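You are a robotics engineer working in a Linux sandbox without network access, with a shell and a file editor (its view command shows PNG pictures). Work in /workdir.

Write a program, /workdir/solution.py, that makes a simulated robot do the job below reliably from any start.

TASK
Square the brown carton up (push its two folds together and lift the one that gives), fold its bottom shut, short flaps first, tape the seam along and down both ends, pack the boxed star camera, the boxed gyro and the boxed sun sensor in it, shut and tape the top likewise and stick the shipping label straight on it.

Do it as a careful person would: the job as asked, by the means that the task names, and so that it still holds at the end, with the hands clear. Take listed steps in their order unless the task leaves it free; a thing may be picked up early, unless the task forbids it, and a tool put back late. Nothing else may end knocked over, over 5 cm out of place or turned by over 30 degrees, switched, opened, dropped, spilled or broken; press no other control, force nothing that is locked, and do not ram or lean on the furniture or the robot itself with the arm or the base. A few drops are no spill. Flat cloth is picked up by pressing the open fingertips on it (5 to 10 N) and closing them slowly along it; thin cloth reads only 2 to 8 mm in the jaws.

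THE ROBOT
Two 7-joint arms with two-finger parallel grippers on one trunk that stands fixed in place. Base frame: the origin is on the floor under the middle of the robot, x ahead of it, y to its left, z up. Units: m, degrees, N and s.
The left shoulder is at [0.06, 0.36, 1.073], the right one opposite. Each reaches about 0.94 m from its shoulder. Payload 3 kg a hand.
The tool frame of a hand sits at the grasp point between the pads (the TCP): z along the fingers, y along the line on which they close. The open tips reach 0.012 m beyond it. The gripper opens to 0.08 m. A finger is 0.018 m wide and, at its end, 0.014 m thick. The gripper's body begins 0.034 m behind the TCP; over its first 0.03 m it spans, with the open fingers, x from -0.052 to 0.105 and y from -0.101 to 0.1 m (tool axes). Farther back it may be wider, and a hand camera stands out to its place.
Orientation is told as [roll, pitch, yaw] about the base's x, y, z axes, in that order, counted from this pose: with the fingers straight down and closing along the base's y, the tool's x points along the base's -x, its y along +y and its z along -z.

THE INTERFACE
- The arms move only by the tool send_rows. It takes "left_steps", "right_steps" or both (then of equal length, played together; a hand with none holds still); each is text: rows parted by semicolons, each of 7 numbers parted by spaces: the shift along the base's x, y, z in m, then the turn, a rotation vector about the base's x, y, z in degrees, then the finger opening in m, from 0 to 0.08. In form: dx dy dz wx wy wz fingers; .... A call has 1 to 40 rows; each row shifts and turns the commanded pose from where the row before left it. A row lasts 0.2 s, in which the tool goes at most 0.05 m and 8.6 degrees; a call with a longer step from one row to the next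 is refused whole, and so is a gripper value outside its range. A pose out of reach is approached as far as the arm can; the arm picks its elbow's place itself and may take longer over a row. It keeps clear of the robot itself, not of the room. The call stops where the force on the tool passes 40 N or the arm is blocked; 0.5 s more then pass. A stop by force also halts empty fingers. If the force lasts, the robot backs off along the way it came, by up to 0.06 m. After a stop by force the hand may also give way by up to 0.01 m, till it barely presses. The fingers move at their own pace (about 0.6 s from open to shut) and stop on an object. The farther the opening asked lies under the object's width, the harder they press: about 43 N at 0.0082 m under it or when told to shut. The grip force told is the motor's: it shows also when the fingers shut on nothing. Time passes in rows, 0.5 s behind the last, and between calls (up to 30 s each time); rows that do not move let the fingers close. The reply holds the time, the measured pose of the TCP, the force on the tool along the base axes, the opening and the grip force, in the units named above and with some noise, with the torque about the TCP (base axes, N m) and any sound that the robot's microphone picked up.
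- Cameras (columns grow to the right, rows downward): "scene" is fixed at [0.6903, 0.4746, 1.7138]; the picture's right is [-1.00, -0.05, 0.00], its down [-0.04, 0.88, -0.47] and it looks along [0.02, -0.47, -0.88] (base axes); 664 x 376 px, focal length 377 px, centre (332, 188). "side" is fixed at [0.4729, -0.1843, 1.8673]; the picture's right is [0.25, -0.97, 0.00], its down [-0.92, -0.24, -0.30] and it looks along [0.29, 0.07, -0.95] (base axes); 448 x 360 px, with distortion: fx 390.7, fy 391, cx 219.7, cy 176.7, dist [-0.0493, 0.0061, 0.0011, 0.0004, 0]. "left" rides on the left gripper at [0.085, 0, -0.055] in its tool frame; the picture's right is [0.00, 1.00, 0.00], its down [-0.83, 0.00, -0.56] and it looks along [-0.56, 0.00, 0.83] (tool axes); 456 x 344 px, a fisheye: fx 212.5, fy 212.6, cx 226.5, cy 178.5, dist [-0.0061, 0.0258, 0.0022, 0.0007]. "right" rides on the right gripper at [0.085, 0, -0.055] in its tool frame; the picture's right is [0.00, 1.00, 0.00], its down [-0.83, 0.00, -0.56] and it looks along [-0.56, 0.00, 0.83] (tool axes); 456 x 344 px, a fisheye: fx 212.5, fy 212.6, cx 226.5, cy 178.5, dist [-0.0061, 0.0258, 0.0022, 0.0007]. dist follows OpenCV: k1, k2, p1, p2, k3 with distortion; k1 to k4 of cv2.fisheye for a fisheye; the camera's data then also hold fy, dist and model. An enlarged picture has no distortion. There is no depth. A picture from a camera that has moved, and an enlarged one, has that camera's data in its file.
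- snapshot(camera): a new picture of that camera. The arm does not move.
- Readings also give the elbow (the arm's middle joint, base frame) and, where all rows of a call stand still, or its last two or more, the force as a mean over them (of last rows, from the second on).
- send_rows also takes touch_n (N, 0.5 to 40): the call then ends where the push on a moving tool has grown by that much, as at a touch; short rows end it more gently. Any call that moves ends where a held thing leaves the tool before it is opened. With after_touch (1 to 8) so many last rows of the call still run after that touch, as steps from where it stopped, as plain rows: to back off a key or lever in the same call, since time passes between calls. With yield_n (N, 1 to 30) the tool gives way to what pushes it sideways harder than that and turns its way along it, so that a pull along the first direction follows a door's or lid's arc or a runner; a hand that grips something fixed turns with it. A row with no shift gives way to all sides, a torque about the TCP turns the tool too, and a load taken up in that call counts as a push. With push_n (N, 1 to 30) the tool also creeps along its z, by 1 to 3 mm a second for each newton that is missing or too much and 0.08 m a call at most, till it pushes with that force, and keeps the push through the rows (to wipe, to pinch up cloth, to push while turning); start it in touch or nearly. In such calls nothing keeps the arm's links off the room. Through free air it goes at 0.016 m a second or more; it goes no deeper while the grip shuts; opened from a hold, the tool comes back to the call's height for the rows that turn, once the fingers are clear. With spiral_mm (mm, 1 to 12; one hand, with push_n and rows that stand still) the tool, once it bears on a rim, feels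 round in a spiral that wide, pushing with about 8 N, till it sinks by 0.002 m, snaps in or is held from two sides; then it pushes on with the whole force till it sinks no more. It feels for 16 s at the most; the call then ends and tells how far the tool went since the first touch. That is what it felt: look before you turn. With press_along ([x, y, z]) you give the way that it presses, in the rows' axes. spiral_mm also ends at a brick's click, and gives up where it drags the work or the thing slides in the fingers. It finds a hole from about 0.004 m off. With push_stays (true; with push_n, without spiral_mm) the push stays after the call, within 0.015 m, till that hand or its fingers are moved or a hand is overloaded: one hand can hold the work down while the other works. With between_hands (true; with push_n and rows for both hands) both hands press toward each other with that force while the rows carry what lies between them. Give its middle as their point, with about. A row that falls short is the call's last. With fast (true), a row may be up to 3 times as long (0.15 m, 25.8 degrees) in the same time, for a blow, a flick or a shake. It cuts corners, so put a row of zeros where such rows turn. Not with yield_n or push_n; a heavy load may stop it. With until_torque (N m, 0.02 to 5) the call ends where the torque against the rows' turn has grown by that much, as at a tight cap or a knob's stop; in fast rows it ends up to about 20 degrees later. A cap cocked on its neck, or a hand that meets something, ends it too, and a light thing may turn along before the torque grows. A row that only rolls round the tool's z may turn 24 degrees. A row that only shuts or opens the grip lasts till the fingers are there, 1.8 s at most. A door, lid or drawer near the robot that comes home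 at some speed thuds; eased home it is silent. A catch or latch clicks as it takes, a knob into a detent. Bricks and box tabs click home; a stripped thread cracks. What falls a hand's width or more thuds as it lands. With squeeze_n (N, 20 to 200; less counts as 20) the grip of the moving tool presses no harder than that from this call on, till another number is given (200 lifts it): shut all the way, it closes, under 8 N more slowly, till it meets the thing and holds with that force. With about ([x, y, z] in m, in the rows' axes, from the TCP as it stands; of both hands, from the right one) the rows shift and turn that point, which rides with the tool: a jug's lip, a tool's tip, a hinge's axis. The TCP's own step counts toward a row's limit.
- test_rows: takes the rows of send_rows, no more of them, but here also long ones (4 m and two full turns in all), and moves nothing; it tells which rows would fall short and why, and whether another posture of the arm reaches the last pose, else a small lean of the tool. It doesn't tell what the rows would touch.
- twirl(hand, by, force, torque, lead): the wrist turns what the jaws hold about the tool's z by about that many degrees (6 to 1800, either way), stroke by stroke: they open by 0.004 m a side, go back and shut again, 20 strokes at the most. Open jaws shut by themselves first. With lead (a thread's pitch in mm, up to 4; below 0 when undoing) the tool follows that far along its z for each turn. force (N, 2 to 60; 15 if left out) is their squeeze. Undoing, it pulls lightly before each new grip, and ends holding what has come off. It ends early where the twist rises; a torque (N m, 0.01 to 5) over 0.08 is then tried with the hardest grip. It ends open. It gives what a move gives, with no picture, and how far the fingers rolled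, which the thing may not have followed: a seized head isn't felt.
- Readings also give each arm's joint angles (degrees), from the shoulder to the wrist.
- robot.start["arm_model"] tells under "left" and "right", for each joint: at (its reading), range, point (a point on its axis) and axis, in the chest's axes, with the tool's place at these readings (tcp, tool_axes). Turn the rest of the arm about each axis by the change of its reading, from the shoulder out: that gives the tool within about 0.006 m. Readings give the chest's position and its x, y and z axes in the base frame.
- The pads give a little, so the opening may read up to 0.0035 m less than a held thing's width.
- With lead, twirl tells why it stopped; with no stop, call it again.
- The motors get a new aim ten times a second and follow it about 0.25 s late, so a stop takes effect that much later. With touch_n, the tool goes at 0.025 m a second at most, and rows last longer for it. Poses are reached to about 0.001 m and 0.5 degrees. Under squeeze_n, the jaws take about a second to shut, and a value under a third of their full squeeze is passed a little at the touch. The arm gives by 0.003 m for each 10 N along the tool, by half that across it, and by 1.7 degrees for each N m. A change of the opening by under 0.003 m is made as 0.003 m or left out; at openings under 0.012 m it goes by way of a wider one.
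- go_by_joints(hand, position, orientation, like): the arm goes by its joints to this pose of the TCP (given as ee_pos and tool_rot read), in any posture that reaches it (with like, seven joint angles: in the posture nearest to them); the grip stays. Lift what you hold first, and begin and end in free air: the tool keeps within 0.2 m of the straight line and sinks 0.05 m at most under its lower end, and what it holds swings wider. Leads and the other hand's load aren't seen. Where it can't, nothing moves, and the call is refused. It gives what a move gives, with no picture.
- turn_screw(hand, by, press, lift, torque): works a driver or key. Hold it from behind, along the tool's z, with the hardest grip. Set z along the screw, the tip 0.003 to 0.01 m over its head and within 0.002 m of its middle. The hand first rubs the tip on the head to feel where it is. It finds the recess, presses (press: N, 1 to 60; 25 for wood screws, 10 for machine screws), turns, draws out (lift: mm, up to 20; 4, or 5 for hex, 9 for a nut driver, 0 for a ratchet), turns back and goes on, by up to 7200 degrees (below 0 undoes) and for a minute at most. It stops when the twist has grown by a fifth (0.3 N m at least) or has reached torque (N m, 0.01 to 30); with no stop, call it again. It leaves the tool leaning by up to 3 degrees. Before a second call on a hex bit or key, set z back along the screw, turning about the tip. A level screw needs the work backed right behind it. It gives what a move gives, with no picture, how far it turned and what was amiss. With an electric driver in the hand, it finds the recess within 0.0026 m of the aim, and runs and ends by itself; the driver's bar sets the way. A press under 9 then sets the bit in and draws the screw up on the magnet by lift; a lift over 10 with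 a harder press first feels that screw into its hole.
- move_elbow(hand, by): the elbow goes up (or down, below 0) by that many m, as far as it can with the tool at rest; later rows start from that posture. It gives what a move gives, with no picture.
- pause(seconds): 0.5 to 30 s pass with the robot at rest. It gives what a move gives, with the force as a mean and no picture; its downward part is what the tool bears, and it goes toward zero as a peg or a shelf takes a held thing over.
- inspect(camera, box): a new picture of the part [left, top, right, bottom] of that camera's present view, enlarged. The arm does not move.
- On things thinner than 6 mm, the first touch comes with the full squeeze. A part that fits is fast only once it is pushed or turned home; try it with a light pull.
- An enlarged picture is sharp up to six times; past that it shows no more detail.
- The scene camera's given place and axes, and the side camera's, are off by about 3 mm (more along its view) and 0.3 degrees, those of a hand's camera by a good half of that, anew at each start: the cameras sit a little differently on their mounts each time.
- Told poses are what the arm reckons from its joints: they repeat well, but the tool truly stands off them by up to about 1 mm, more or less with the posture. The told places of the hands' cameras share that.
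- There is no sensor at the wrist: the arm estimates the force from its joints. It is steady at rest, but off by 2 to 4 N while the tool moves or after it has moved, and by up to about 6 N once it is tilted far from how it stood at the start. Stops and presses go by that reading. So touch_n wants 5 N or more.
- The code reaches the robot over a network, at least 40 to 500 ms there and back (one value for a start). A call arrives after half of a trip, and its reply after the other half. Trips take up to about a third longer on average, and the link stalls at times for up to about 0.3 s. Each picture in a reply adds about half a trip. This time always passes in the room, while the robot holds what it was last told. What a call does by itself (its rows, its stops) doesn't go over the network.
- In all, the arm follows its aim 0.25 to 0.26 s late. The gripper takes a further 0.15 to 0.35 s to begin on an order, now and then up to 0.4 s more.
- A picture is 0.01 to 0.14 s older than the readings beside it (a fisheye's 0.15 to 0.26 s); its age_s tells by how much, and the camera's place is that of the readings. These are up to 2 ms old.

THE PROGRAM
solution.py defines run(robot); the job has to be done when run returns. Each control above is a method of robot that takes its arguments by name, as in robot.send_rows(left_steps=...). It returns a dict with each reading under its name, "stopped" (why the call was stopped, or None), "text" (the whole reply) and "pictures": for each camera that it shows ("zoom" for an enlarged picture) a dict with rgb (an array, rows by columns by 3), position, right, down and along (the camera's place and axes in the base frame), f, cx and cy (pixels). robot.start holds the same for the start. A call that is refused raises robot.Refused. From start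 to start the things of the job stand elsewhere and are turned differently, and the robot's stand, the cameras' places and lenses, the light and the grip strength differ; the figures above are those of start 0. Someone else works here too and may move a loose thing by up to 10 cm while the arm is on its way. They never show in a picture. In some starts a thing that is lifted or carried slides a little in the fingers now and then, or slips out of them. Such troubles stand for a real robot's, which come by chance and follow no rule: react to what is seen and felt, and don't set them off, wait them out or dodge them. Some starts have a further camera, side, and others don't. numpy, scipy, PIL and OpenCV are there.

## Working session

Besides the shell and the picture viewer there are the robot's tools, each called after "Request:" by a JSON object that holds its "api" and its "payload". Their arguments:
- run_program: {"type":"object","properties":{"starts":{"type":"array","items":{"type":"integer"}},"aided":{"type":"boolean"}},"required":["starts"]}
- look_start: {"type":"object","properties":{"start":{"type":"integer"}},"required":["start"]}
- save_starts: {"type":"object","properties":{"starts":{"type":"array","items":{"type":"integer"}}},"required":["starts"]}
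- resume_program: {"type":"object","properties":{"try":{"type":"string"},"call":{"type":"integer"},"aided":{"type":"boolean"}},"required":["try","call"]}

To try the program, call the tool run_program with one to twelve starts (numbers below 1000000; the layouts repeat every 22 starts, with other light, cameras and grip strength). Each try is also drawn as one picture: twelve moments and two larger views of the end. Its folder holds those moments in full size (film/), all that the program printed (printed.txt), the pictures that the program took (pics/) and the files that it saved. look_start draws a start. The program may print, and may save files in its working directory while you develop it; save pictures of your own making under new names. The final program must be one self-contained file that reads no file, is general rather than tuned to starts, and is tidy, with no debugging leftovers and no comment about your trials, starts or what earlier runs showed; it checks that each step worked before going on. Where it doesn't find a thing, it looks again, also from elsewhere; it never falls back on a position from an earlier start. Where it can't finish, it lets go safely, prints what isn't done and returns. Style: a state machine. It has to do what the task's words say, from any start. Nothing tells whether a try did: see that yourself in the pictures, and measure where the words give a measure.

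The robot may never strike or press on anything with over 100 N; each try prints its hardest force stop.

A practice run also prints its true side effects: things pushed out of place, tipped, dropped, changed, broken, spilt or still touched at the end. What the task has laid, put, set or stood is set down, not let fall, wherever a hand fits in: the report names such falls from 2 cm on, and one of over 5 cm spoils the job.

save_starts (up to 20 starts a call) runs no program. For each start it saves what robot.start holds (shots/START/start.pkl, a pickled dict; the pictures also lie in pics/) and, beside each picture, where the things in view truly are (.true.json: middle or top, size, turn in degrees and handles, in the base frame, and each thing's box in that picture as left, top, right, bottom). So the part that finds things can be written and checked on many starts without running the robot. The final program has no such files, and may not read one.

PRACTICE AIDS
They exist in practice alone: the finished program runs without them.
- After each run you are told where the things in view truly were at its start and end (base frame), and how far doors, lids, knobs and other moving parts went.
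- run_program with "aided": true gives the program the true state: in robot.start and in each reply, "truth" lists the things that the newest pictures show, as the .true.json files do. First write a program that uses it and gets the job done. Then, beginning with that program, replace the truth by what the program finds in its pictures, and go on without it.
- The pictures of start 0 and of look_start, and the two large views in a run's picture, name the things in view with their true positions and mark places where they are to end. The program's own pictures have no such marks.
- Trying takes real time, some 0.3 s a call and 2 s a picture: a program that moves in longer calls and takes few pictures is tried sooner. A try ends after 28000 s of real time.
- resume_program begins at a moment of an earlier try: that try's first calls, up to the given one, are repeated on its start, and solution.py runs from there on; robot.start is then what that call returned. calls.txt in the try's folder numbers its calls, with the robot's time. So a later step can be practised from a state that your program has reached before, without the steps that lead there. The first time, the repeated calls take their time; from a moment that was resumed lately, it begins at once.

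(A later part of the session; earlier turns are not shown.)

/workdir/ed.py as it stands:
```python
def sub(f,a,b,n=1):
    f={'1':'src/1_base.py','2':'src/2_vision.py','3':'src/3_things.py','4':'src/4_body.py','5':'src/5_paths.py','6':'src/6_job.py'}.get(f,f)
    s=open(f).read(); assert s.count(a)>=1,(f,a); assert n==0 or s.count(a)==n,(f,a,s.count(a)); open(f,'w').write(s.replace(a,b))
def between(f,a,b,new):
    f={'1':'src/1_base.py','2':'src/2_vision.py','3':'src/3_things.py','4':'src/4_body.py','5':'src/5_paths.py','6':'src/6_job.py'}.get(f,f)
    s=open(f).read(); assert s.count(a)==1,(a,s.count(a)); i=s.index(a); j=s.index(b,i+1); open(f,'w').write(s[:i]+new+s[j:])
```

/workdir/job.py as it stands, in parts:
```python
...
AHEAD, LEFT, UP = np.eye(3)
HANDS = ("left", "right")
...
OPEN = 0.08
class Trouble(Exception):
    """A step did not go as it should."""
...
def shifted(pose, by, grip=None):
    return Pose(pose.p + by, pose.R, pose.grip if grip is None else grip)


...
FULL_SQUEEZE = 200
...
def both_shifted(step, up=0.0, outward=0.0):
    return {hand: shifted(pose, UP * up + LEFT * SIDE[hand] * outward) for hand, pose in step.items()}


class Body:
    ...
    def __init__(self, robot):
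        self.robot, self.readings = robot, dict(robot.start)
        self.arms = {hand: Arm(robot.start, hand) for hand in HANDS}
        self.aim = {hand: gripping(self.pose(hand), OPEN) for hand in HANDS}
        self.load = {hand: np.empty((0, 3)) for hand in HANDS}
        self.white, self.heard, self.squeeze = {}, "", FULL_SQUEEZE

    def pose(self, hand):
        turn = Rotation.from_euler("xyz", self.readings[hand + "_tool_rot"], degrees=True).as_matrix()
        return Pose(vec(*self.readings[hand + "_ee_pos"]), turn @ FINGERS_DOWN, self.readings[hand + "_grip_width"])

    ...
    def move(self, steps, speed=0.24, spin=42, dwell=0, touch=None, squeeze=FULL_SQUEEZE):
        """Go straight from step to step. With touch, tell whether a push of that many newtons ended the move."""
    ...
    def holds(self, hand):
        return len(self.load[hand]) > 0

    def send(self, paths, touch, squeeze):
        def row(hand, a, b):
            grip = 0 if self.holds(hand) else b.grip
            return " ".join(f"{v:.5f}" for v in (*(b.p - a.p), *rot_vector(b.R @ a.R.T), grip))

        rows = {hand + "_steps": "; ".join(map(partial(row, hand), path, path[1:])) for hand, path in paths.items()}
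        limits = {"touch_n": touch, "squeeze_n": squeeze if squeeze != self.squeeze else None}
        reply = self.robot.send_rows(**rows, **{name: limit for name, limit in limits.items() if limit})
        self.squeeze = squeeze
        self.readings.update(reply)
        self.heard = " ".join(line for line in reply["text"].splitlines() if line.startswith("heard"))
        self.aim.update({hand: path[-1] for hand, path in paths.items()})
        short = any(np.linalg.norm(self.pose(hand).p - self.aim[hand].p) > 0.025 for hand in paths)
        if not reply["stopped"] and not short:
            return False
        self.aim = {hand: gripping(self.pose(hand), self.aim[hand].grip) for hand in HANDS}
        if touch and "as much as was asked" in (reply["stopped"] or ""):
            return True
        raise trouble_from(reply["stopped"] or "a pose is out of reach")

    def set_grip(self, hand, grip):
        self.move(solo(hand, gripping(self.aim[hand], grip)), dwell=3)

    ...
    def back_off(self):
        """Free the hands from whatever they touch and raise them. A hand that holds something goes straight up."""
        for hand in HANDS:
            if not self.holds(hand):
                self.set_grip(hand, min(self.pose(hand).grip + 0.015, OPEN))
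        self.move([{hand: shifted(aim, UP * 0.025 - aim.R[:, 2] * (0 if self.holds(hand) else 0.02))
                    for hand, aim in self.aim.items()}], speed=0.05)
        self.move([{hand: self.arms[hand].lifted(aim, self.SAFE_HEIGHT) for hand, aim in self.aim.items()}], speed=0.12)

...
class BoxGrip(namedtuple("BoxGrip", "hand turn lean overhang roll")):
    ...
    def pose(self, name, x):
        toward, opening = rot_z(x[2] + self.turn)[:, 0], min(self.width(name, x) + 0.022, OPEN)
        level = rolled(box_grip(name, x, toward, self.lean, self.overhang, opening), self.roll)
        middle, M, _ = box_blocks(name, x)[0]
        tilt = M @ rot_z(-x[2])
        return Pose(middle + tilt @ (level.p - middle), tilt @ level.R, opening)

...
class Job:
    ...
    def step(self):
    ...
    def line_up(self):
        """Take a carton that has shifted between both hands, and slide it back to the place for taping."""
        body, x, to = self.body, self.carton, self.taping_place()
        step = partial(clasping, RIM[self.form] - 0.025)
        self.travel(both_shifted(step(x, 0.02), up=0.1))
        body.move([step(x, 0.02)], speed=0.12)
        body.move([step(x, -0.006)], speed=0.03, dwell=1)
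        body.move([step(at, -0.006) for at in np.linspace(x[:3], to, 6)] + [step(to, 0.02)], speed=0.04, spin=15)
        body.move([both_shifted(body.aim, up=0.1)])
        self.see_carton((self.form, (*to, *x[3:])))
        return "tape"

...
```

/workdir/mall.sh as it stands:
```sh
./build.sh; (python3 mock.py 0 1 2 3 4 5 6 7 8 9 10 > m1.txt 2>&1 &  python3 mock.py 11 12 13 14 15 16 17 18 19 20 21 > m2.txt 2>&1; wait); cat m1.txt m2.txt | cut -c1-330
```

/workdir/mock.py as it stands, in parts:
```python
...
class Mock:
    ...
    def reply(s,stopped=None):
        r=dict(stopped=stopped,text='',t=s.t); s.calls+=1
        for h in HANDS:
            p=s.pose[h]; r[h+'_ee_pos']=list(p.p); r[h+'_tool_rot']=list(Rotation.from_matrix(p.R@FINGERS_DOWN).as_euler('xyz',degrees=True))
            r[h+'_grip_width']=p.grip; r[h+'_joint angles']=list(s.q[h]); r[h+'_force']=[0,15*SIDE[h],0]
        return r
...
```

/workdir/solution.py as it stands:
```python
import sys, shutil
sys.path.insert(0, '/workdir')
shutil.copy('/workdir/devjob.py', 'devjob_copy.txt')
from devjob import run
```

Request:
{"api": "resume_program", "payload": {"try": "078_start453", "call": 326, "aided": true}}

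```text
start 453: the program ran to its end; ended at 952 s after 71 calls; force stops 1, the hardest at 59 N; side effects: none; picture: runs/080_start453/film.png
truly, at the start (base frame, m): brown carton middle [0.669, 0.133, 0.742], turned -80.0 degrees; boxed star camera middle [0.643, -0.473, 0.761], turned -28.0 degrees; brown carton inside top [0.625, 0.126, 0.818], turned -80.0 degrees; boxed gyro middle [0.867, 0.264, 0.76], turned -47.0 degrees; boxed sun sensor middle [0.618, 0.309, 0.756], turned -154.0 degrees; shipping label middle [0.832, 0.411, 0.815], turned -107.0 degrees; brown carton back bottom flap middle [0.607, -0.03, 0.751], turned to 0.0 degrees (shut 90.0, open 0.0); brown carton back wall middle [0.694, -0.015, 0.751], turned to 178.0 degrees (shut 90.0, open 0.0); red tape gun middle [0.781, -0.274, 0.769], turned 12.0 degrees; brown carton back top flap middle [0.782, 0.0, 0.751], turned to 0.0 degrees (shut 90.0, open 0.0); brown carton front bottom flap middle [0.582, 0.118, 0.742], turned to 0.0 degrees (shut 90.0, open 0.0); brown carton left bottom flap middle [0.58, 0.154, 0.748], turned to 0.0 degrees (shut 90.0, open 0.0); brown carton left wall middle [0.664, 0.168, 0.748], turned to 2.0 degrees (shut 90.0, open 0.0); brown carton front top flap middle [0.757, 0.148, 0.742], turned to 0.0 degrees (shut 90.0, open 0.0); brown carton left top flap middle [0.747, 0.182, 0.748], turned to 0.0 degrees (shut 90.0, open 0.0)
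truly, at the end (base frame, m): brown carton middle [0.625, -0.096, 0.866], turned -16.0 degrees; boxed star camera middle [0.643, -0.473, 0.761], turned -28.0 degrees; brown carton inside top [0.647, -0.023, 0.911], turned -16.0 degrees; boxed gyro middle [0.659, 0.468, 0.76], turned -44.0 degrees; boxed sun sensor middle [0.695, 0.364, 0.756], turned -147.0 degrees; shipping label middle [0.832, 0.411, 0.815], turned -107.0 degrees; brown carton front bottom flap middle [0.636, -0.06, 0.917], turned to 90.3 degrees (shut 90.0, open 0.0); brown carton left bottom flap middle [0.579, -0.005, 0.912], turned to 91.6 degrees (shut 90.0, open 0.0); brown carton back bottom flap middle [0.664, 0.013, 0.917], turned to 90.3 degrees (shut 90.0, open 0.0); brown carton back wall middle [0.674, 0.049, 0.866], turned to 92.6 degrees (shut 90.0, open 0.0); brown carton left wall middle [0.542, 0.008, 0.866], turned to 87.4 degrees (shut 90.0, open 0.0); brown carton right bottom flap middle [0.721, -0.043, 0.912], turned to 91.4 degrees (shut 90.0, open 0.0); brown carton right wall middle [0.757, -0.055, 0.866], turned to 87.4 degrees (shut 90.0, open 0.0); brown carton front top flap middle [0.625, -0.096, 0.778], turned to 0.5 degrees (shut 90.0, open 0.0); brown carton left top flap middle [0.542, 0.008, 0.782], turned to 0.0 degrees (shut 90.0, open 0.0); brown carton back top flap middle [0.674, 0.048, 0.778], turned to 1.4 degrees (shut 90.0, open 0.0)
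truly, parts that move: brown carton back bottom flap turns from 90 (shut) to 0 (open) degrees: 0 at the start, 0 to 90.4 on the way, 90.3 at the end; brown carton back wall turns from 90 (shut) to 0 (open) degrees: 178 at the start, 91.3 to 178 on the way, 92.6 at the end; brown carton back top flap turns from 90 (shut) to 0 (open) degrees: 0 at the start, -0.4 to 1.4 on the way, 1.4 at the end; brown carton front bottom flap turns from 90 (shut) to 0 (open) degrees: 0 at the start, 0 to 90.4 on the way, 90.3 at the end; brown carton left bottom flap turns from 90 (shut) to 0 (open) degrees: 0 at the start, 0 to 92 on the way, 91.6 at the end; brown carton left wall turns from 90 (shut) to 0 (open) degrees: 2 at the start, 2 to 88.7 on the way, 87.4 at the end; brown carton front top flap turns from 90 (shut) to 0 (open) degrees: 0 at the start, -0.7 to 2.1 on the way, 0.5 at the end; brown carton left top flap turns from 90 (shut) to 0 (open) degrees: 0 at the start, 0 to 0 on the way, 0 at the end
last state tip_over t=950
line_up: stopped in row 5 (right hand): the force on the tool passed its limit at 59 N (the readings are from after the stop); the commanded pose is now the measured one
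```

Request:
{"api": "resume_program", "payload": {"try": "078_start451", "call": 290, "aided": true}}

```text
start 451: the program ran to its end; ended at 797 s after 65 calls; force stops 1, the hardest at 40 N; side effects: none; picture: runs/081_start451/film.png
truly, at the start (base frame, m): boxed star camera middle [0.705, -0.443, 0.761], turned 97.0 degrees; brown carton inside top [0.692, 0.115, 0.818], turned -90.0 degrees; boxed gyro middle [0.738, 0.281, 0.76], turned -35.0 degrees; boxed sun sensor middle [0.914, 0.247, 0.756], turned -46.0 degrees; shipping label middle [0.792, 0.43, 0.815], turned -90.0 degrees; brown carton left bottom flap middle [0.652, 0.15, 0.748], turned to 0.0 degrees (shut 90.0, open 0.0); label feeder middle [0.818, 0.43, 0.777], turned -90.0 degrees; brown carton back bottom flap middle [0.648, -0.035, 0.751], turned to 0.0 degrees (shut 90.0, open 0.0); brown carton front bottom flap middle [0.648, 0.115, 0.742], turned to 0.0 degrees (shut 90.0, open 0.0); brown carton left wall middle [0.737, 0.15, 0.748], turned to 2.0 degrees (shut 90.0, open 0.0)
truly, at the end (base frame, m): brown carton middle [0.629, -0.094, 0.792], turned 162.0 degrees; boxed star camera middle [0.652, 0.0, 0.804], turned -108.0 degrees; brown carton inside top [0.653, -0.021, 0.748], turned 162.0 degrees; boxed gyro middle [0.657, 0.017, 0.763], turned 72.0 degrees; boxed sun sensor middle [0.636, -0.051, 0.761], turned 162.0 degrees; shipping label middle [0.792, 0.43, 0.815], turned -90.0 degrees; brown carton front top flap middle [0.641, -0.058, 0.843], turned to 90.3 degrees (shut 90.0, open 0.0); brown carton right top flap middle [0.58, 0.004, 0.838], turned to 92.0 degrees (shut 90.0, open 0.0); brown carton back top flap middle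 [0.659, 0.018, 0.843], turned to 90.3 degrees (shut 90.0, open 0.0); brown carton left top flap middle [0.719, -0.044, 0.839], turned to 90.6 degrees (shut 90.0, open 0.0); brown carton back wall middle [0.67, 0.054, 0.792], turned to 92.6 degrees (shut 90.0, open 0.0); brown carton right wall middle [0.543, 0.014, 0.792], turned to 87.4 degrees (shut 90.0, open 0.0); red tape gun middle [0.75, -0.245, 0.769], turned 6.0 degrees; brown carton left wall middle [0.756, -0.054, 0.792], turned to 87.4 degrees (shut 90.0, open 0.0); brown carton front bottom flap middle [0.641, -0.058, 0.742], turned to 90.0 degrees (shut 90.0, open 0.0); brown carton back bottom flap middle [0.659, 0.018, 0.742], turned to 90.0 degrees (shut 90.0, open 0.0)
truly, parts that move: brown carton left bottom flap turns from 90 (shut) to 0 (open) degrees: 0 at the start, 0 to 160.8 on the way, 91.1 at the end; brown carton back bottom flap turns from 90 (shut) to 0 (open) degrees: 0 at the start, 0 to 90.3 on the way, 90 at the end; brown carton front bottom flap turns from 90 (shut) to 0 (open) degrees: 0 at the start, -1.9 to 90.3 on the way, 90 at the end; brown carton left wall turns from 90 (shut) to 0 (open) degrees: 2 at the start, 2 to 132.4 on the way, 87.4 at the end; brown carton back wall turns from 90 (shut) to 0 (open) degrees: 178 at the start, 47.6 to 178 on the way, 92.6 at the end; brown carton left top flap turns from 90 (shut) to 0 (open) degrees: 0 at the start, 0 to 154.7 on the way, 90.6 at the end; brown carton front top flap turns from 90 (shut) to 0 (open) degrees: 0 at the start, -62.6 to 90.3 on the way, 90.3 at the end; brown carton back top flap turns from 90 (shut) to 0 (open) degrees: 0 at the start, -63.1 to 90.4 on the way, 90.3 at the end
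last state take_label t=796
```

```bash
cd /workdir; for r in 079_start453 080_start453 081_start451; do echo == $r; grep -E "^STATE|^[a-z]|line_up|shares|find (bottom|top)" runs/$r/log.txt | cut -c1-260; done
```

```text
== 079_start453
STATE set_right call 108 t=256 wall=0
STATE set_right call 124 t=303 wall=78
    find bottom: [ 0.6404  0.0139 73.1875  0.     90.     90.     55.1875 58.1875] fits [(0.99, 0.93)] truth: brown carton [0.616, -0.064, 0.866] y-15.0 t90 brown carton inside [0.636, 0.01, 0.911] y-15.0 tNone bb=53.2 lb=92.0 fb=53.0 lw=87.4 rb=91.5 bt=0.8 lt
STATE set_right call 146 t=349 wall=146
STATE tape call 146 t=349 wall=146
STATE line_up call 146 t=349 wall=146
 [148 355s] line_up:1934 send | L [0.672 0.1205 0.8972] F[ 1 -1 2] g0.0598/0 q[ 18 31 -2 101 30 51 -110] | R [ 0.6082 -0.0916 0.8962] F[ 1 -1 -1] g0.0599/0 q[ -9 24 34 124 11 22 -62]
 [149 358s] line_up:1935 send | L [0.668 0.1021 0.8974] F[ 4 11 -2] g0.0598/0 q[ 21 31 -3 101 30 51 -108] | R [ 0.6157 -0.0724 0.8957] F[ -2 -12 -1] g0.06/0 q[ -6 26 32 122 9 22 -59]
 [150 362s] line_up:1936 send | L [0.677 0.0762 0.8963] F[ 1 -1 -1] g0.0598/0 q[ 22 34 -2 96 29 52 -107] | R [ 0.6091 -0.1353 0.8957] F[ 2 -1 -2] g0.0599/0 q[-16 22 36 128 14 22 -68]
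 [151 363s] line_up:1937 send | L [0.6769 0.0766 0.9965] F[ 1 -1 0] g0.0598/0 q[ 21 27 -2 94 26 62 -101] | R [ 0.6084 -0.1356 0.9962] F[ 2 -1 -2] g0.0599/0 q[-20 10 40 125 20 35 -68]
    find bottom: [ 0.6435 -0.0243 71.25    0.625  90.     90.     55.375  58.375 ] fits [(0.99, 0.92)] truth: brown carton [0.616, -0.102, 0.866] y-18.0 t90 brown carton inside [0.64, -0.029, 0.911] y-18.0 tNone fb=53.0 bb=53.2 lb=92.0 lw=87.4 rb=91.5 ft=1.5 l
STATE tape call 154 t=366 wall=175
STATE put_gun_back call 186 t=449 wall=371
STATE check_tape call 192 t=463 wall=395
    find bottom: [ 0.6512 -0.0199 72.375  -0.375  90.     90.     90.     90.    ] fits [(0.98, 0.95)] truth: brown carton [0.625, -0.095, 0.866] y-17.0 t90 brown carton inside [0.647, -0.022, 0.911] y-17.0 tNone fb=90.2 lb=91.9 bb=90.3 lw=87.4 rb=91.5 ft=0.7 
    shares [1. 1. 1.]
STATE tip_over call 200 t=478 wall=420
== 080_start453
STATE tape call 326 t=781 wall=0
STATE line_up call 326 t=781 wall=0
 [328 788s] line_up:1934 send | L [0.6766 0.1244 0.9301] F[0 1 7] g0.0602/1 q[ 8 28 9 104 24 48 -95] | R [ 0.6626 -0.0948 0.932 ] F[ 2 -1 5] g0.0598/1 q[ -7 26 30 113 12 31 -77]
line_up: stopped in row 5 (right hand): the force on the tool passed its limit at 59 N (the readings are from after the stop); the commanded pose is now the measured one
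STATE recover call 328 t=788 wall=8
    find bottom: [ 0.6614  0.0175 57.75    0.5625 90.     90.     57.0625 61.    ] fits [(0.98, 0.91)] truth: brown carton [0.619, -0.05, 0.866] y-31.0 t90 brown carton inside [0.659, 0.016, 0.911] y-31.0 tNone fb=53.2 bb=53.3 lb=91.7 lw=88.6 rb=91.5 lt=0.0 ft
STATE set_right call 339 t=808 wall=41
STATE line_up call 339 t=808 wall=41
 [341 817s] line_up:1934 send | L [0.7203 0.1109 0.8973] F[ 2 -1 0] g0.0598/0 q[ -2 45 23 82 6 62 -109] | R [ 0.6017 -0.0764 0.8971] F[ 0 -1 -2] g0.0598/0 q[ -7 24 34 128 0 14 -36]
 [342 819s] line_up:1935 send | L [0.7109 0.0961 0.8972] F[ 8 11 0] g0.0598/0 q[ 0 44 23 84 6 60 -108] | R [ 0.6148 -0.0583 0.8959] F[ -7 -12 0] g0.0598/0 q[ -3 26 31 123 -2 16 -33]
 [343 824s] line_up:1936 send | L [0.6771 0.0751 0.8968] F[ 1 -1 0] g0.0598/0 q[ 0 37 24 97 11 48 -96] | R [ 0.6092 -0.1357 0.8967] F[ 2 0 -3] g0.0598/0 q[-25 25 45 128 2 21 -59]
 [344 825s] line_up:1937 send | L [0.6776 0.0753 0.996 ] F[ 0 0 -1] g0.0598/0 q[ -1 29 25 94 12 59 -93] | R [ 0.6086 -0.1368 0.9962] F[ 2 -1 -2] g0.0598/0 q[-34 12 55 126 13 34 -63]
    find bottom: [ 0.643  -0.0257 72.      0.5625 90.     90.     55.1875 58.5625] fits [(0.98, 0.92)] truth: brown carton [0.617, -0.102, 0.866] y-18.0 t90 brown carton inside [0.641, -0.029, 0.911] y-18.0 tNone fb=53.2 bb=53.3 lb=91.7 lw=88.1 rb=91.4 ft=0.5 
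STATE tape call 347 t=828 wall=70
STATE put_gun_back call 380 t=914 wall=280
STATE check_tape call 386 t=928 wall=309
    find bottom: [ 0.6515 -0.0209 72.9375 -0.8125 90.     90.     90.     90.    ] fits [(0.98, 0.95)] truth: brown carton [0.625, -0.096, 0.866] y-16.0 t90 brown carton inside [0.647, -0.023, 0.911] y-16.0 tNone fb=90.3 lb=91.6 bb=90.3 lw=87.4 rb=91.4 ft=0.5 
    shares [1. 1. 1.]
STATE tip_over call 397 t=950 wall=345
== 081_start451
STATE tape call 290 t=652 wall=0
 [292 656s] line_up:1934 send | L [0.6862 0.0898 0.8233] F[-1 0 1] g0.0598/0 q[ 27 43 -10 93 38 50 -116] | R [ 0.611 -0.1194 0.8231] F[ 1 1 -1] g0.0601/0 q[ -2 31 25 125 19 13 -70]
 [293 659s] line_up:1935 send | L [0.6805 0.0713 0.8226] F[ 2 11 -1] g0.0598/0 q[ 29 43 -9 93 38 49 -114] | R [ 0.6189 -0.0998 0.8225] F[ -5 -12 1] g0.0601/0 q[ 1 33 23 122 18 15 -67]
 [294 662s] line_up:1936 send | L [0.681 0.1161 0.823 ] F[-1 -2 0] g0.0598/0 q[ 27 39 -10 102 44 42 -108] | R [ 0.6658 -0.1054 0.8229] F[ 0 3 -1] g0.0601/0 q[ -4 39 25 109 11 27 -80]
 [295 664s] line_up:1937 send | L [0.6805 0.1159 0.9222] F[-2 -2 -1] g0.0598/0 q[ 30 29 -14 103 38 50 -101] | R [ 0.6658 -0.1066 0.9227] F[-1 1 0] g0.0601/0 q[ -6 28 28 110 13 37 -78]
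    find top: [ 0.6745  0.009  85.875   3.9688 90.     90.     52.9375 59.875 ] fits [(0.97, 0.92)] truth: brown carton [0.674, -0.073, 0.792] y176.0 t90 brown carton inside [0.68, 0.004, 0.748] y176.0 tNone bt=52.2 ft=52.1 rt=92.1 lt=90.7 bb=90.0 fb=90.0
STATE line_up call 298 t=667 wall=23
 [300 673s] line_up:1934 send | L [0.6831 0.1198 0.8221] F[-1 0 -2] g0.0598/0 q[ 28 40 -12 101 44 43 -108] | R [ 0.6664 -0.1021 0.8222] F[-1 3 0] g0.0601/0 q[ -3 40 25 108 11 27 -80]
 [301 675s] line_up:1935 send | L [0.6825 0.0996 0.822 ] F[-2 12 1] g0.0598/1 q[ 29 40 -11 100 44 42 -107] | R [ 0.67 -0.0824 0.8223] F[ 0 -9 -1] g0.0601/0 q[ 0 41 24 106 10 28 -77]
 [302 679s] line_up:1936 send | L [0.678 0.0854 0.8216] F[-2 -2 0] g0.0598/0 q[ 29 42 -10 95 40 49 -115] | R [ 0.6087 -0.1257 0.8224] F[0 1 0] g0.0601/0 q[ -5 32 27 126 18 13 -72]
 [303 680s] line_up:1937 send | L [0.6776 0.0857 0.9211] F[-3 1 0] g0.0598/0 q[ 29 32 -12 96 34 56 -109] | R [ 0.6094 -0.1263 0.9224] F[3 0 0] g0.0601/0 q[ -8 18 30 127 20 25 -70]
    find top: [ 0.6444 -0.0162 72.      3.5938 90.     90.     54.25   59.125 ] fits [(0.97, 0.92)] truth: brown carton [0.625, -0.094, 0.792] y162.0 t90 brown carton inside [0.648, -0.021, 0.748] y162.0 tNone ft=52.1 bt=52.2 rt=92.0 lt=90.6 lw=87.5 fb=90.0 bb
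STATE tape call 306 t=683 wall=42
STATE put_gun_back call 339 t=763 wall=197
STATE check_tape call 345 t=778 wall=218
    find top: [ 0.6484 -0.0162 72.      5.4062 90.     90.     90.375  90.    ] fits [(0.98, 0.93)] truth: brown carton [0.629, -0.094, 0.792] y162.0 t90 brown carton inside [0.653, -0.021, 0.748] y162.0 tNone ft=90.3 rt=92.0 bt=90.3 lt=90.6 lw=87.4 fb=90.0 bb
    shares [1. 1. 1.]
STATE take_label call 355 t=796 wall=244
```

```bash
cd /workdir && sed -n 1,135p src/5_paths.py
```

```text
# ---------------------------------------------------------------- how the hands work the carton

WORK_X = 0.66
PACKING_PLACE = vec(0.625, 0, 0)
TAPE_X, TAPE_TURN = 0.643, 72
SHUT = 0.0075
FLOOR = TABLE + 0.005
LABEL_PLACE = vec(-0.03, 0.01, 0)
GUN_GRIP = vec(-0.037, -0.0165, 0.029)
HANDLE_END, GUN_NOSE, GUN_CORNER = vec(-0.132, -0.0165, 0.029), vec(0.15, -0.0165, 0), vec(0.148, -0.056, 0)
GUN_ROLLER = vec(-0.1795, -0.0335, 0)
GUN_POSTURE, TAPE_POSTURE = vec(-22, 45, 32, 82, -27, 63, 15), vec(-50, 55, 63, 95, 61, 47, 66)
PINCH_SWING, PINCH_TO_CREASE = 32, 0.024
PINCH_POSTURE = vec(-20, 50, 30, 100, -125, 50, 20)

Packing = namedtuple("Packing", "long_grip lean overhang across floor")
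PACKING = {"gyro": Packing(False, 28, 0.025, 0.012, 0.0), "sun sensor": Packing(True, 28, 0.0, -0.037, 0.0),
           "star camera": Packing(False, 12, 0.008, 0.02, BOXES["gyro"].size[2])}


def touching(point, normal, R, grip, finger=0):
    """Pose in which the fingertips, or only the one on the given side, touch a face at this point."""
    tip = point + normal * (0.009 * abs(normal @ R[:, 0]) + 0.007 * abs(finger * normal @ R[:, 1]))
    return Pose(tip - R @ vec(0, finger * (grip / 2 + 0.007), 0.012), R, grip)


def back_at(point, R, grip, depth=0.012):
    """Pose with the fingers' side that faces away from the camera at the point."""
    return Pose(point - R @ vec(-0.009, 0, depth), R, grip)


Squaring = namedtuple("Squaring", "opening roll left_tilt right_tilt squeeze lift slid")
SLIDING = [Squaring(2, 0, -22, 22, -0.008, 0, 0), Squaring(2, 0, -22, 22, 0.002, 0, 0),
           Squaring(2, 0, -22, 22, 0.002, 0, 1), Squaring(2, 0, -22, 22, -0.004, 0, 1),
           Squaring(2, 0, 10, 10, -0.004, 0, 1), Squaring(2, 0, 10, 10, 0.01, 0, 1)]
OPENING = [Squaring(*stage, 1) for stage in (
    (2, 0, 10, 10, 0.01, 0), (10, 0, 10, 10, 0.01, 0), (30, 0, 10, 15, 0.005, 0), (55, 2, 14, 20, 0.002, 0),
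    (90, 15, 28, 20, 0, 0.005), (115, 32, 33, 13, 0, 0.01), (134, 48, 36, 3, 0, 0.01))]
EASING = OPENING[-1:] + [Squaring(*stage, 1) for stage in (
    (115, 30, 35, 13, 0, 0.003), (100, 14, 36, 20, 0, 0), (90, 8, 33, 20, 0, 0), (85, 8, 30, 20, -0.02, 0))]


def squaring_step(x, work_y, stage):
    """The hands on the two folds of the carton that lay at x: it slides, opens, and rolls over its right edge."""
    origin, M = placed(x[:3] + (vec(WORK_X, work_y, 0) - x[:3]) * stage.slid)
    left = M[:, 1]
    edge = origin + left * (0.1 * sin(stage.roll) ** 2 - HALF_LENGTH) + UP * (CARD + stage.lift)
    low = edge + 2 * HALF_LENGTH * (left * cos(stage.roll) + UP * sin(stage.roll))
    rise = stage.opening - stage.roll
    high = edge + 2 * HALF_WIDTH * (UP * sin(rise) - left * cos(rise)) + UP * CARD
    push = unit(high - low) * stage.squeeze
    return {"left": back_at(low + push, leaning(left, -stage.left_tilt), 0.04),
            "right": back_at(high - push, leaning(-left, stage.right_tilt), 0.04, 0.004)}


def squaring_steps(x, work_y, stages, parts=4):
    return [squaring_step(x, work_y, Squaring(*between))
            for a, b in zip(stages, stages[1:]) for between in np.linspace(a, b, parts + 1)[1:]]


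Tipping = namedtuple("Tipping", "half start end turn roll height")


def tipping(form, x, work_y):
    """How both hands, pressing on two walls, turn the carton that is in this form a quarter away from the robot."""
    if form == "lying":
        ring = tube_ring(x)
        return Tipping(HALF_LENGTH + CARD, ring.mean(0), vec(WORK_X, work_y, TABLE + 0.1255), x[2], 35, TABLE + 0.16)
    if form == "bottom":
        return Tipping(HALF_WIDTH + CARD, placed(x, TABLE + 0.126)[0], vec(WORK_X + 0.01, work_y, TABLE + 0.1135),
                       x[2] - 90, 30, TABLE + 0.185)
    origin, M = placed(x, TABLE + 0.1135)
    return Tipping(HALF_WIDTH + CARD, origin - M[:, 0] * 0.025, vec(WORK_X + 0.01, work_y, TABLE + 0.079), x[2], 35,
                   TABLE + 0.175)


def tipping_step(tip, share, gap, height=None, lift=0.0):
    middle = tip.start + (tip.end - tip.start) * share
    middle[2] = (height or middle[2]) + lift
    M = rot_z(tip.turn * (1 - share)) @ rot_y(90 * share - tip.roll)
    return {hand: back_at(middle + M[:, 1] * side * (tip.half + gap), M @ leaning(LEFT * side, -45), 0.03)
            for hand, side in SIDE.items()}


def clasping(height, x, gap):
    """Both hands' fingertips on the long walls of the carton that stands at x."""
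    middle, M = placed(x, height)
    return {hand: back_at(middle + M[:, 0] * side * (HALF_WIDTH + CARD + gap), leaning(M[:, 0] * side, -22), 0.06)
            for hand, side in SIDE.items()}


def short_flap_step(rim, M, angle, radius, tilt, gap=0.0):
    """Each hand's inner finger on the outside of a short flap that leans in by the angle."""
    step = {}
    for hand, side in SIDE.items():
        out = M[:, 1] * side
        normal = out * cos(angle) + UP * sin(angle)
        point = rim + out * HALF_LENGTH + (UP * cos(angle) - out * sin(angle)) * radius + normal * (CARD + gap)
        step[hand] = touching(point, normal, axes_from(-UP * cos(tilt) - out * sin(tilt), M[:, 1]), OPEN, -side)
    return step


def long_flap_step(rim, M, angle, radius, tilt, gap=0.0, inside=False):
    """Each hand's fingertips on the outside or the inside of a long flap that leans in by the angle."""
    step = {}
    for hand, side in SIDE.items():
        out = M[:, 0] * side
        normal = (out * cos(angle) + UP * sin(angle)) * (-1 if inside else 1)
        point = rim + UP * 0.004 + out * HALF_WIDTH + (UP * cos(angle) - out * sin(angle)) * radius
        point += normal * (gap if inside else gap + CARD)
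        step[hand] = touching(point, normal, leaning(out, -tilt), 0.06 if inside else OPEN)
    return step


def shutting(top, M, angle, press=0.0):
    """One fingertip on each long flap near the seam's end, following their arcs so as not to shove the carton."""
    radius, seam = 0.05, M[:, 1]
    up = radius * cos(angle) + CARD * (sin(angle) - 1) - press
    opening = 2 * (HALF_WIDTH - radius * sin(angle) + CARD * cos(angle))
    return touching(top + seam * 0.075 + UP * up, UP, leaning(seam, -30), min(opening, OPEN))


def flap_pinch(rim, turn, short, angle, grip):
    """The fingers astride the middle of the short flap on the seam's positive end, or of the negative long flap."""
    out = rot_z(turn) @ (LEFT if short else -AHEAD)
    hinge = rim + (out * HALF_LENGTH if short else out * HALF_WIDTH + UP * 0.004)
    along, normal = UP * cos(angle) - out * sin(angle), out * cos(angle) + UP * sin(angle)
    return Pose(hinge + normal * CARD / 2 + along * 0.065, axes_from(-along, -normal if short else normal), grip)


def gun_grip(x, grip):
    origin, M = placed(x)
    return Pose(origin + M @ GUN_GRIP, leaning(-M[:, 0]), grip)
```

```bash
cd /workdir && sed -n 590,640p runs/078_start453/log.txt | cut -c1-330; cat src/1_base.py | sed -n 150,296p
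```

```text
 truth: roller [-0.3283 -0.0533 0.0084]
 [331 803s] tape:1954 send | L [0.5839 0.0194 0.9335] F[-1 2 11] g0.0515/0 q[ 18 18 13 124 -58 19 77]
 truth: roller [-0.3284 -0.0534 0.0084]
 [332 803s] take_gun:1609 snap right
    find tape gun: [   0.7868   -0.2219 -122.2894    0.    ] fits [(0.95, 0.85)] truth: 
 [333 806s] take:1560 send | R [ 0.7922 -0.1819 0.8138] F[ 1 0 -1] g0.0497/0 q[ 44 69 -49 68 51 65 115]
 truth: 
 [334 809s] take:1561 send | R [ 0.7925 -0.181 0.7693] F[ 1 0 -1] g0.0497/0 q[ 42 73 -47 65 52 62 116]
 truth: 
 [335 812s] take:1563 send | R [ 0.7929 -0.1805 0.7696] F[3 0 2] g0.0218/41 q[ 42 73 -47 65 52 62 116]
 truth: 
 [336 812s] take:1564 snap right
 [337 814s] raise_gun:1920 send | R [ 0.7822 -0.1826 0.8019] F[ 1 0 -7] g0.0218/41 q[ 51 63 -46 86 57 38 109]
 TEXT right hand out of reach, approached as far as the arm can: row 5 (row 5: the arm would meet the other arm; short by 0.006 m and 3.0 degrees)
 truth: 
 [338 816s] tape:1958 send | L [0.584 0.0191 0.9335] F[ 0 1 11] g0.0515/0 q[ 18 18 13 124 -58 19 78]
 TEXT left hand out of reach, approached as far as the arm can: row 2 (row 2: the arm would meet the other arm; short by 0.003 m and 0.0 degrees)
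 truth: roller [-0.3268 -0.0226 -0.1518]
tape: a pose is out of reach
STATE recover call 338 t=816 wall=1048
 [339 818s] free_hands:2169 paus
 [340 821s] free_hands:2174 send | L [0.5838 0.0189 0.9338] F[0 0 1] g0.0665/0 q[ 18 18 13 124 -57 19 77]
 [341 823s] free_hands:2174 send | L [0.5817 0.0195 0.9379] F[ 0 -1 2] g0.0665/0 q[ 18 17 14 124 -57 20 76] | R [ 0.7834 -0.1824 0.8076] F[ 1 0 -7] g0.0218/41 q[ 51 63 -46 86 56 39 109]
 TEXT left hand out of reach, approached as far as the arm can: row 3 (row 3: the arm would meet the other arm; short by 0.003 m and 0.0 degrees) / stopped in row 3 (left hand): the arm was blocked (arm near the other arm); the commanded pose is now the measured one
recover: stopped in row 3 (left hand): the arm was blocked (arm near the other arm); the commanded pose is now the measured one
STATE recover call 341 t=823 wall=1058
 [342 825s] free_hands:2169 paus
 [343 827s] free_hands:2174 send | L [0.582 0.0196 0.9373] F[0 0 2] g0.0794/0 q[ 18 17 14 124 -57 20 76]
 [344 828s] free_hands:2174 send | L [0.5809 0.02 0.9427] F[ 0 -1 0] g0.0794/0 q[ 18 16 14 125 -56 20 75] | R [ 0.7828 -0.1828 0.812 ] F[ 0 0 -6] g0.0218/41 q[ 51 62 -46 87 56 39 109]
 TEXT left hand out of reach, approached as far as the arm can: row 1 (row 1: the arm would meet the other arm; short by 0.003 m and 0.0 degrees)
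finish: a pose is out of reach
 [345 830s] free_hands:2169 paus
 [346 832s] free_hands:2174 send | L [0.5808 0.02 0.9428] F[ 0 -1 0] g0.0794/0 q[ 18 16 14 125 -56 20 75]
 [347 833s] free_hands:2174 send | L [0.5795 0.0201 0.9467] F[0 0 1] g0.0794/0 q[ 18 16 14 125 -55 20 75] | R [ 0.7831 -0.1825 0.8173] F[ 1 0 -6] g0.0218/41 q[ 52 62 -47 87 55 40 110]
 TEXT left hand out of reach, approached as far as the arm can: row 1 (row 1: the arm would meet the other arm; short by 0.004 m and 0.0 degrees)
finish: a pose is out of reach
 [348 835s] free_hands:2169 paus
 [349 837s] free_hands:2174 send | L [0.5795 0.02 0.947 ] F[0 1 1] g0.0794/0 q[ 18 16 14 125 -55 20 75]
 [350 838s] free_hands:2174 send | L [0.5787 0.02 0.9507] F[-1 0 0] g0.0794/0 q[ 18 15 15 125 -54 20 74] | R [ 0.7834 -0.1823 0.8222] F[ 2 0 -6] g0.0218/41 q[ 52 61 -47 87 55 40 110]
 TEXT left hand out of reach, approached as far as the arm can: row 1 (row 1: the arm would meet the other arm; short by 0.004 m and 0.0 degrees)
finish: a pose is out of reach
Not done: bottom, gyro, sun sensor, star camera, top, label
def skin(blocks, spacing=0.018):
    """Points spread over the faces of the blocks."""
    points = []
    for b in blocks:
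        grid = np.array(list(itertools.product(*(np.linspace(-1, 1, int(2 * h / spacing) + 2) for h in b.half))))
        points.append(b.centre + (grid[np.abs(grid).max(1) == 1] * b.half) @ b.R.T)
    return np.vstack(points)


# ---------------------------------------------------------------- the robot's shape and kinematics

CAMERA_AT = vec(0.085, 0, -0.055)
CAMERA_AXES = nearest_rotation([[0, -0.827, -0.562], [1, 0, 0], [0, -0.562, 0.827]])


def hand_blocks(pose, camera=True):
    w = pose.grip / 2
    spans = [((-0.024, -0.102, -0.07), (0.024, 0.102, -0.034)), ((-0.032, -0.1, -0.11), (0.032, 0.1, -0.065)),
             ((-0.052, -0.017, -0.082), (-0.02, 0.017, -0.045)), ((-0.046, -0.046, -0.21), (0.046, 0.046, -0.11))]
    for side in (-1, 1):
        spans += [((-0.01, side * w, -0.012), (0.01, side * (w + 0.015), 0.012)),
                  ((-0.011, side * (w + 0.003), -0.034), (0.011, side * (w + 0.027), -0.01))]
    if camera:
        spans += [((0.075, -0.015, -0.082), (0.11, 0.015, -0.049)), ((0.03, -0.01, -0.105), (0.09, 0.01, -0.07))]
    return [block(pose.p, pose.R, *span) for span in spans]


HAND_SKINS = {}


def hand_points(poses):
    """Points on the hand's surface in all these poses."""
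    points = []
    for pose in poses:
        grip = round(pose.grip, 2)
        if grip not in HAND_SKINS:
            HAND_SKINS[grip] = skin(hand_blocks(Pose(np.zeros(3), np.eye(3), grip)))
        points.append(pose.p + HAND_SKINS[grip] @ pose.R.T)
    return np.vstack(points)


def looking(eye, target, grip=OPEN):
    """Pose that puts the hand's camera at eye, aimed at target, with the fingers on the far side."""
    along = unit(target - eye)
    right = unit(np.cross(UP, along))
    R = np.column_stack([right, np.cross(along, right), along]) @ CAMERA_AXES.T
    return Pose(eye - R @ CAMERA_AT, R, grip)


class Arm:
    """Kinematics of one arm, from the model that the robot tells."""

    EASY = vec(0, 15, 0, 110, 0, 65, -20)
    EASY_SPREAD = vec(60, 60, 60, 80, 80, 70, 200)

    def __init__(self, start, hand):
        model = start["arm_model"][hand]
        chest, axes = np.array(start["chest position"]), np.array(start["chest axes"]).T
        self.at, self.range = np.array(model["at"]), np.array(model["range"])
        self.points = chest + np.array(model["point"]) @ axes.T
        self.axes = np.array([unit(axes @ a) for a in model["axis"]])
        self.skew = np.array([np.cross(np.eye(3), a) for a in self.axes])
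        self.tcp = chest + axes @ model["tcp"]
        self.tool = nearest_rotation(axes @ np.array(model["tool_axes"]).T)

    def forward(self, q):
        """Tool position and axes, and each joint's point and axis."""
        t = np.radians(q - self.at)[:, None, None]
        turns = np.eye(3) + np.sin(t) * self.skew + (1 - np.cos(t)) * (self.skew @ self.skew)
        R, shift, points, axes = np.eye(3), np.zeros(3), np.empty((7, 3)), np.empty((7, 3))
        for i in range(7):
            points[i], axes[i] = R @ self.points[i] + shift, R @ self.axes[i]
            R = R @ turns[i]
            shift = points[i] - R @ self.points[i]
        return R @ self.tcp + shift, R @ self.tool, points, axes

    def inverse(self, pose, q, ease=30):
        """Joint angles for the pose, found from q and eased away from the limits; None if out of reach."""
        q = np.array(q, float)
        middle, half = self.range.mean(1), np.ptp(self.range, axis=1) / 2
        for step in range(ease + 25):
            p, R, points, axes = self.forward(q)
            error = np.r_[pose.p - p, 0.3 * cv2.Rodrigues(pose.R @ R.T)[0].ravel()]
            if step >= ease and np.linalg.norm(error) < 5e-4:
                return q
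            J = np.vstack([np.cross(axes, p - points).T, 0.3 * axes.T])
            used = (q - middle) / half
            weighted = np.clip(1 - used ** 12, 0.02, 1)[:, None] * J.T
            inverse = weighted @ np.linalg.inv(J @ weighted + 2e-4 * np.eye(6))
            dq = inverse @ error
            if step < ease:
                pull = -0.3 * used ** 7 - 4 * (q - self.EASY) / self.EASY_SPREAD ** 2
                dq += pull - inverse @ (J @ pull)
            dq *= min(1, 0.4 / (np.abs(dq).max() + 1e-9))
            q = np.clip(q + np.degrees(dq), self.range[:, 0], self.range[:, 1])
        return None

    def strain(self, q):
        """How awkward a posture is: far from the easy one, stretched, or near a limit."""
        room = np.minimum(q - self.range[:, 0], self.range[:, 1] - q)
        return (((q - self.EASY) / self.EASY_SPREAD) ** 2).sum() + ((25 - room).clip(0) ** 2).sum() / 100

    def posture(self, pose):
        """The least awkward joint angles for the pose, or None."""
        found = [self.inverse(pose, np.r_[self.EASY[:6], roll]) for roll in (-150, -45, 60)]
        return min((q for q in found if q is not None), key=self.strain, default=None)

    def follow(self, q, poses):
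        """The joint angles after going straight through the poses from q, or None if they cannot be followed."""
        for pose in densely([Pose(*self.forward(q)[:2], 0), *poses], 0.06, 15)[1:]:
            q = self.inverse(pose, q, ease=3)
            if q is None:
                return None
        return q

    def overreach(self, pose):
        """By how much the pose needs the wrist farther from the shoulder than a slightly bent arm holds it."""
        x, y, z = (pose.p - self.points[1]) @ pose.R
        return np.hypot(np.hypot(x, y) - 0.088, z - 0.207) - 0.705

    def drawn_in(self, pose, allowed=0.0):
        """The pose, shifted level toward the shoulder as far as it takes to bring it within reach."""
        inward = unit((self.points[1] - pose.p) * (1, 1, 0))
        for _ in range(30):
            if self.overreach(pose) <= max(allowed, 0):
                break
            pose = shifted(pose, inward * 0.008)
        return pose

    def lifted(self, pose, height):
        return self.drawn_in(raised(pose, height), self.overreach(pose))

    def link_clearance(self, q, blocks):
        """Least room between the blocks and the forearm, with the housing at the side of the wrist."""
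        points, axes = self.forward(q)[2:]
        housing = np.linspace(points[5], points[5] + axes[5] * 0.08, 3)
        return min(clearance(np.linspace(points[3], points[4], 12), blocks) - 0.075, clearance(housing, blocks) - 0.055)

    def link_blocks(self, q):
        """Rough blocks round the forearm and the wrist."""
        points = self.forward(q)[2]
        blocks = []
        for a, b in ((points[3], points[4]), (points[4], points[6])):
            R = axes_from(unit(b - a), vec(0.1, 1, 0.01))
            blocks.append(block(a, R, (-0.09, -0.09, -0.06), (0.09, 0.09, np.linalg.norm(b - a) + 0.06)))
        return blocks
```

```bash
cd /workdir && cp -r src src_bak11 && cat > e9.py <<'E'
from ed import *
sub('6','''        body.move([step(x, 0.02)], speed=0.12)
        body.move([step(x, -0.006)], speed=0.03, dwell=1)
''','''        if body.move([step(x, 0.02)], touch=10):
            raise Trouble("the fingers have met the carton's top")
        body.move([step(x, -0.006)], speed=0.03, dwell=1)
''')
sub('4','''        self.white, self.heard, self.squeeze = {}, "", FULL_SQUEEZE
''','''        self.white, self.heard, self.squeeze, self.cramped = {}, "", FULL_SQUEEZE, False
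''')
sub('4','''        self.squeeze = squeeze
        self.readings.update(reply)
''','''        self.squeeze, self.cramped = squeeze, "other arm" in reply["text"]
        self.readings.update(reply)
''')
sub('4','''        """Free the hands from whatever they touch and raise them. A hand that holds something goes straight up."""
        for hand in HANDS:
            if not self.holds(hand):
                self.set_grip(hand, min(self.pose(hand).grip + 0.015, OPEN))
        self.move([{hand: shifted(aim, UP * 0.025 - aim.R[:, 2] * (0 if self.holds(hand) else 0.02))
                    for hand, aim in self.aim.items()}], speed=0.05)
''','''        """Free the hands from whatever they touch, and the arms from each other, and raise them."""
        apart = 0.05 if self.cramped else 0
        for hand in HANDS:
            if not self.holds(hand):
                self.set_grip(hand, min(self.pose(hand).grip + 0.015, OPEN))
        back = {hand: shifted(aim, aim.R[:, 2] * (0 if self.holds(hand) else -0.02)) for hand, aim in self.aim.items()}
        self.move([both_shifted(back, up=0.025, outward=apart)], speed=0.05)
''')
E
python3 e9.py && cat > cfg.py <<'E'
RESUME=None
WATCH=('square_up','tip_over','fold_','spread','drag','tape','label','pack','push_gyro','set_down','take','_gun','tumble','draw','line_up')
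def hook(job): return False
E
bash mall.sh | grep -v "joints?" | cut -c1-40 | awk '{print $1,$3}' | tr '\n' ' '; awk 'length>120' job.py; grep -l "other arm" runs/07[278]*/log.txt
```

```text
0 finish 1 finish 2 finish 3 finish 4 finish 5 finish 6 finish 7 finish 8 finish 9 finish 10 finish 11 finish 12 finish 13 finish 14 finish 15 finish 16 finish 17 finish 18 finish 19 finish 20 finish 21 finish runs/078_start453/log.txt
```

```bash
cd /workdir && cp job.py solution.py && python3 -m pyflakes solution.py 2>/dev/null; head -30 solution.py
```

```text
"""Squares up the brown carton, tapes its bottom, packs the three boxed instruments, tapes its top and labels it.

Everything is found with the two hand cameras, by fitting models of the things to their coloured outlines.
The job is a state machine (class Job): each state looks, acts, checks its result and names the next state.
Lengths are in metres and angles in degrees, in the base frame unless stated otherwise.
"""
import itertools
from collections import Counter, defaultdict, namedtuple
from functools import partial

import cv2
import numpy as np
from scipy.spatial.transform import Rotation

TABLE, TABLE_FRONT = 0.74, 0.52
AHEAD, LEFT, UP = np.eye(3)
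HANDS = ("left", "right")
SIDE = {"left": 1, "right": -1}
OTHER = {"left": "right", "right": "left"}
OPEN = 0.08


class Trouble(Exception):
    """A step did not go as it should."""


# ---------------------------------------------------------------- geometry

Pose = namedtuple("Pose", "p R grip")
Block = namedtuple("Block", "centre R half")
```

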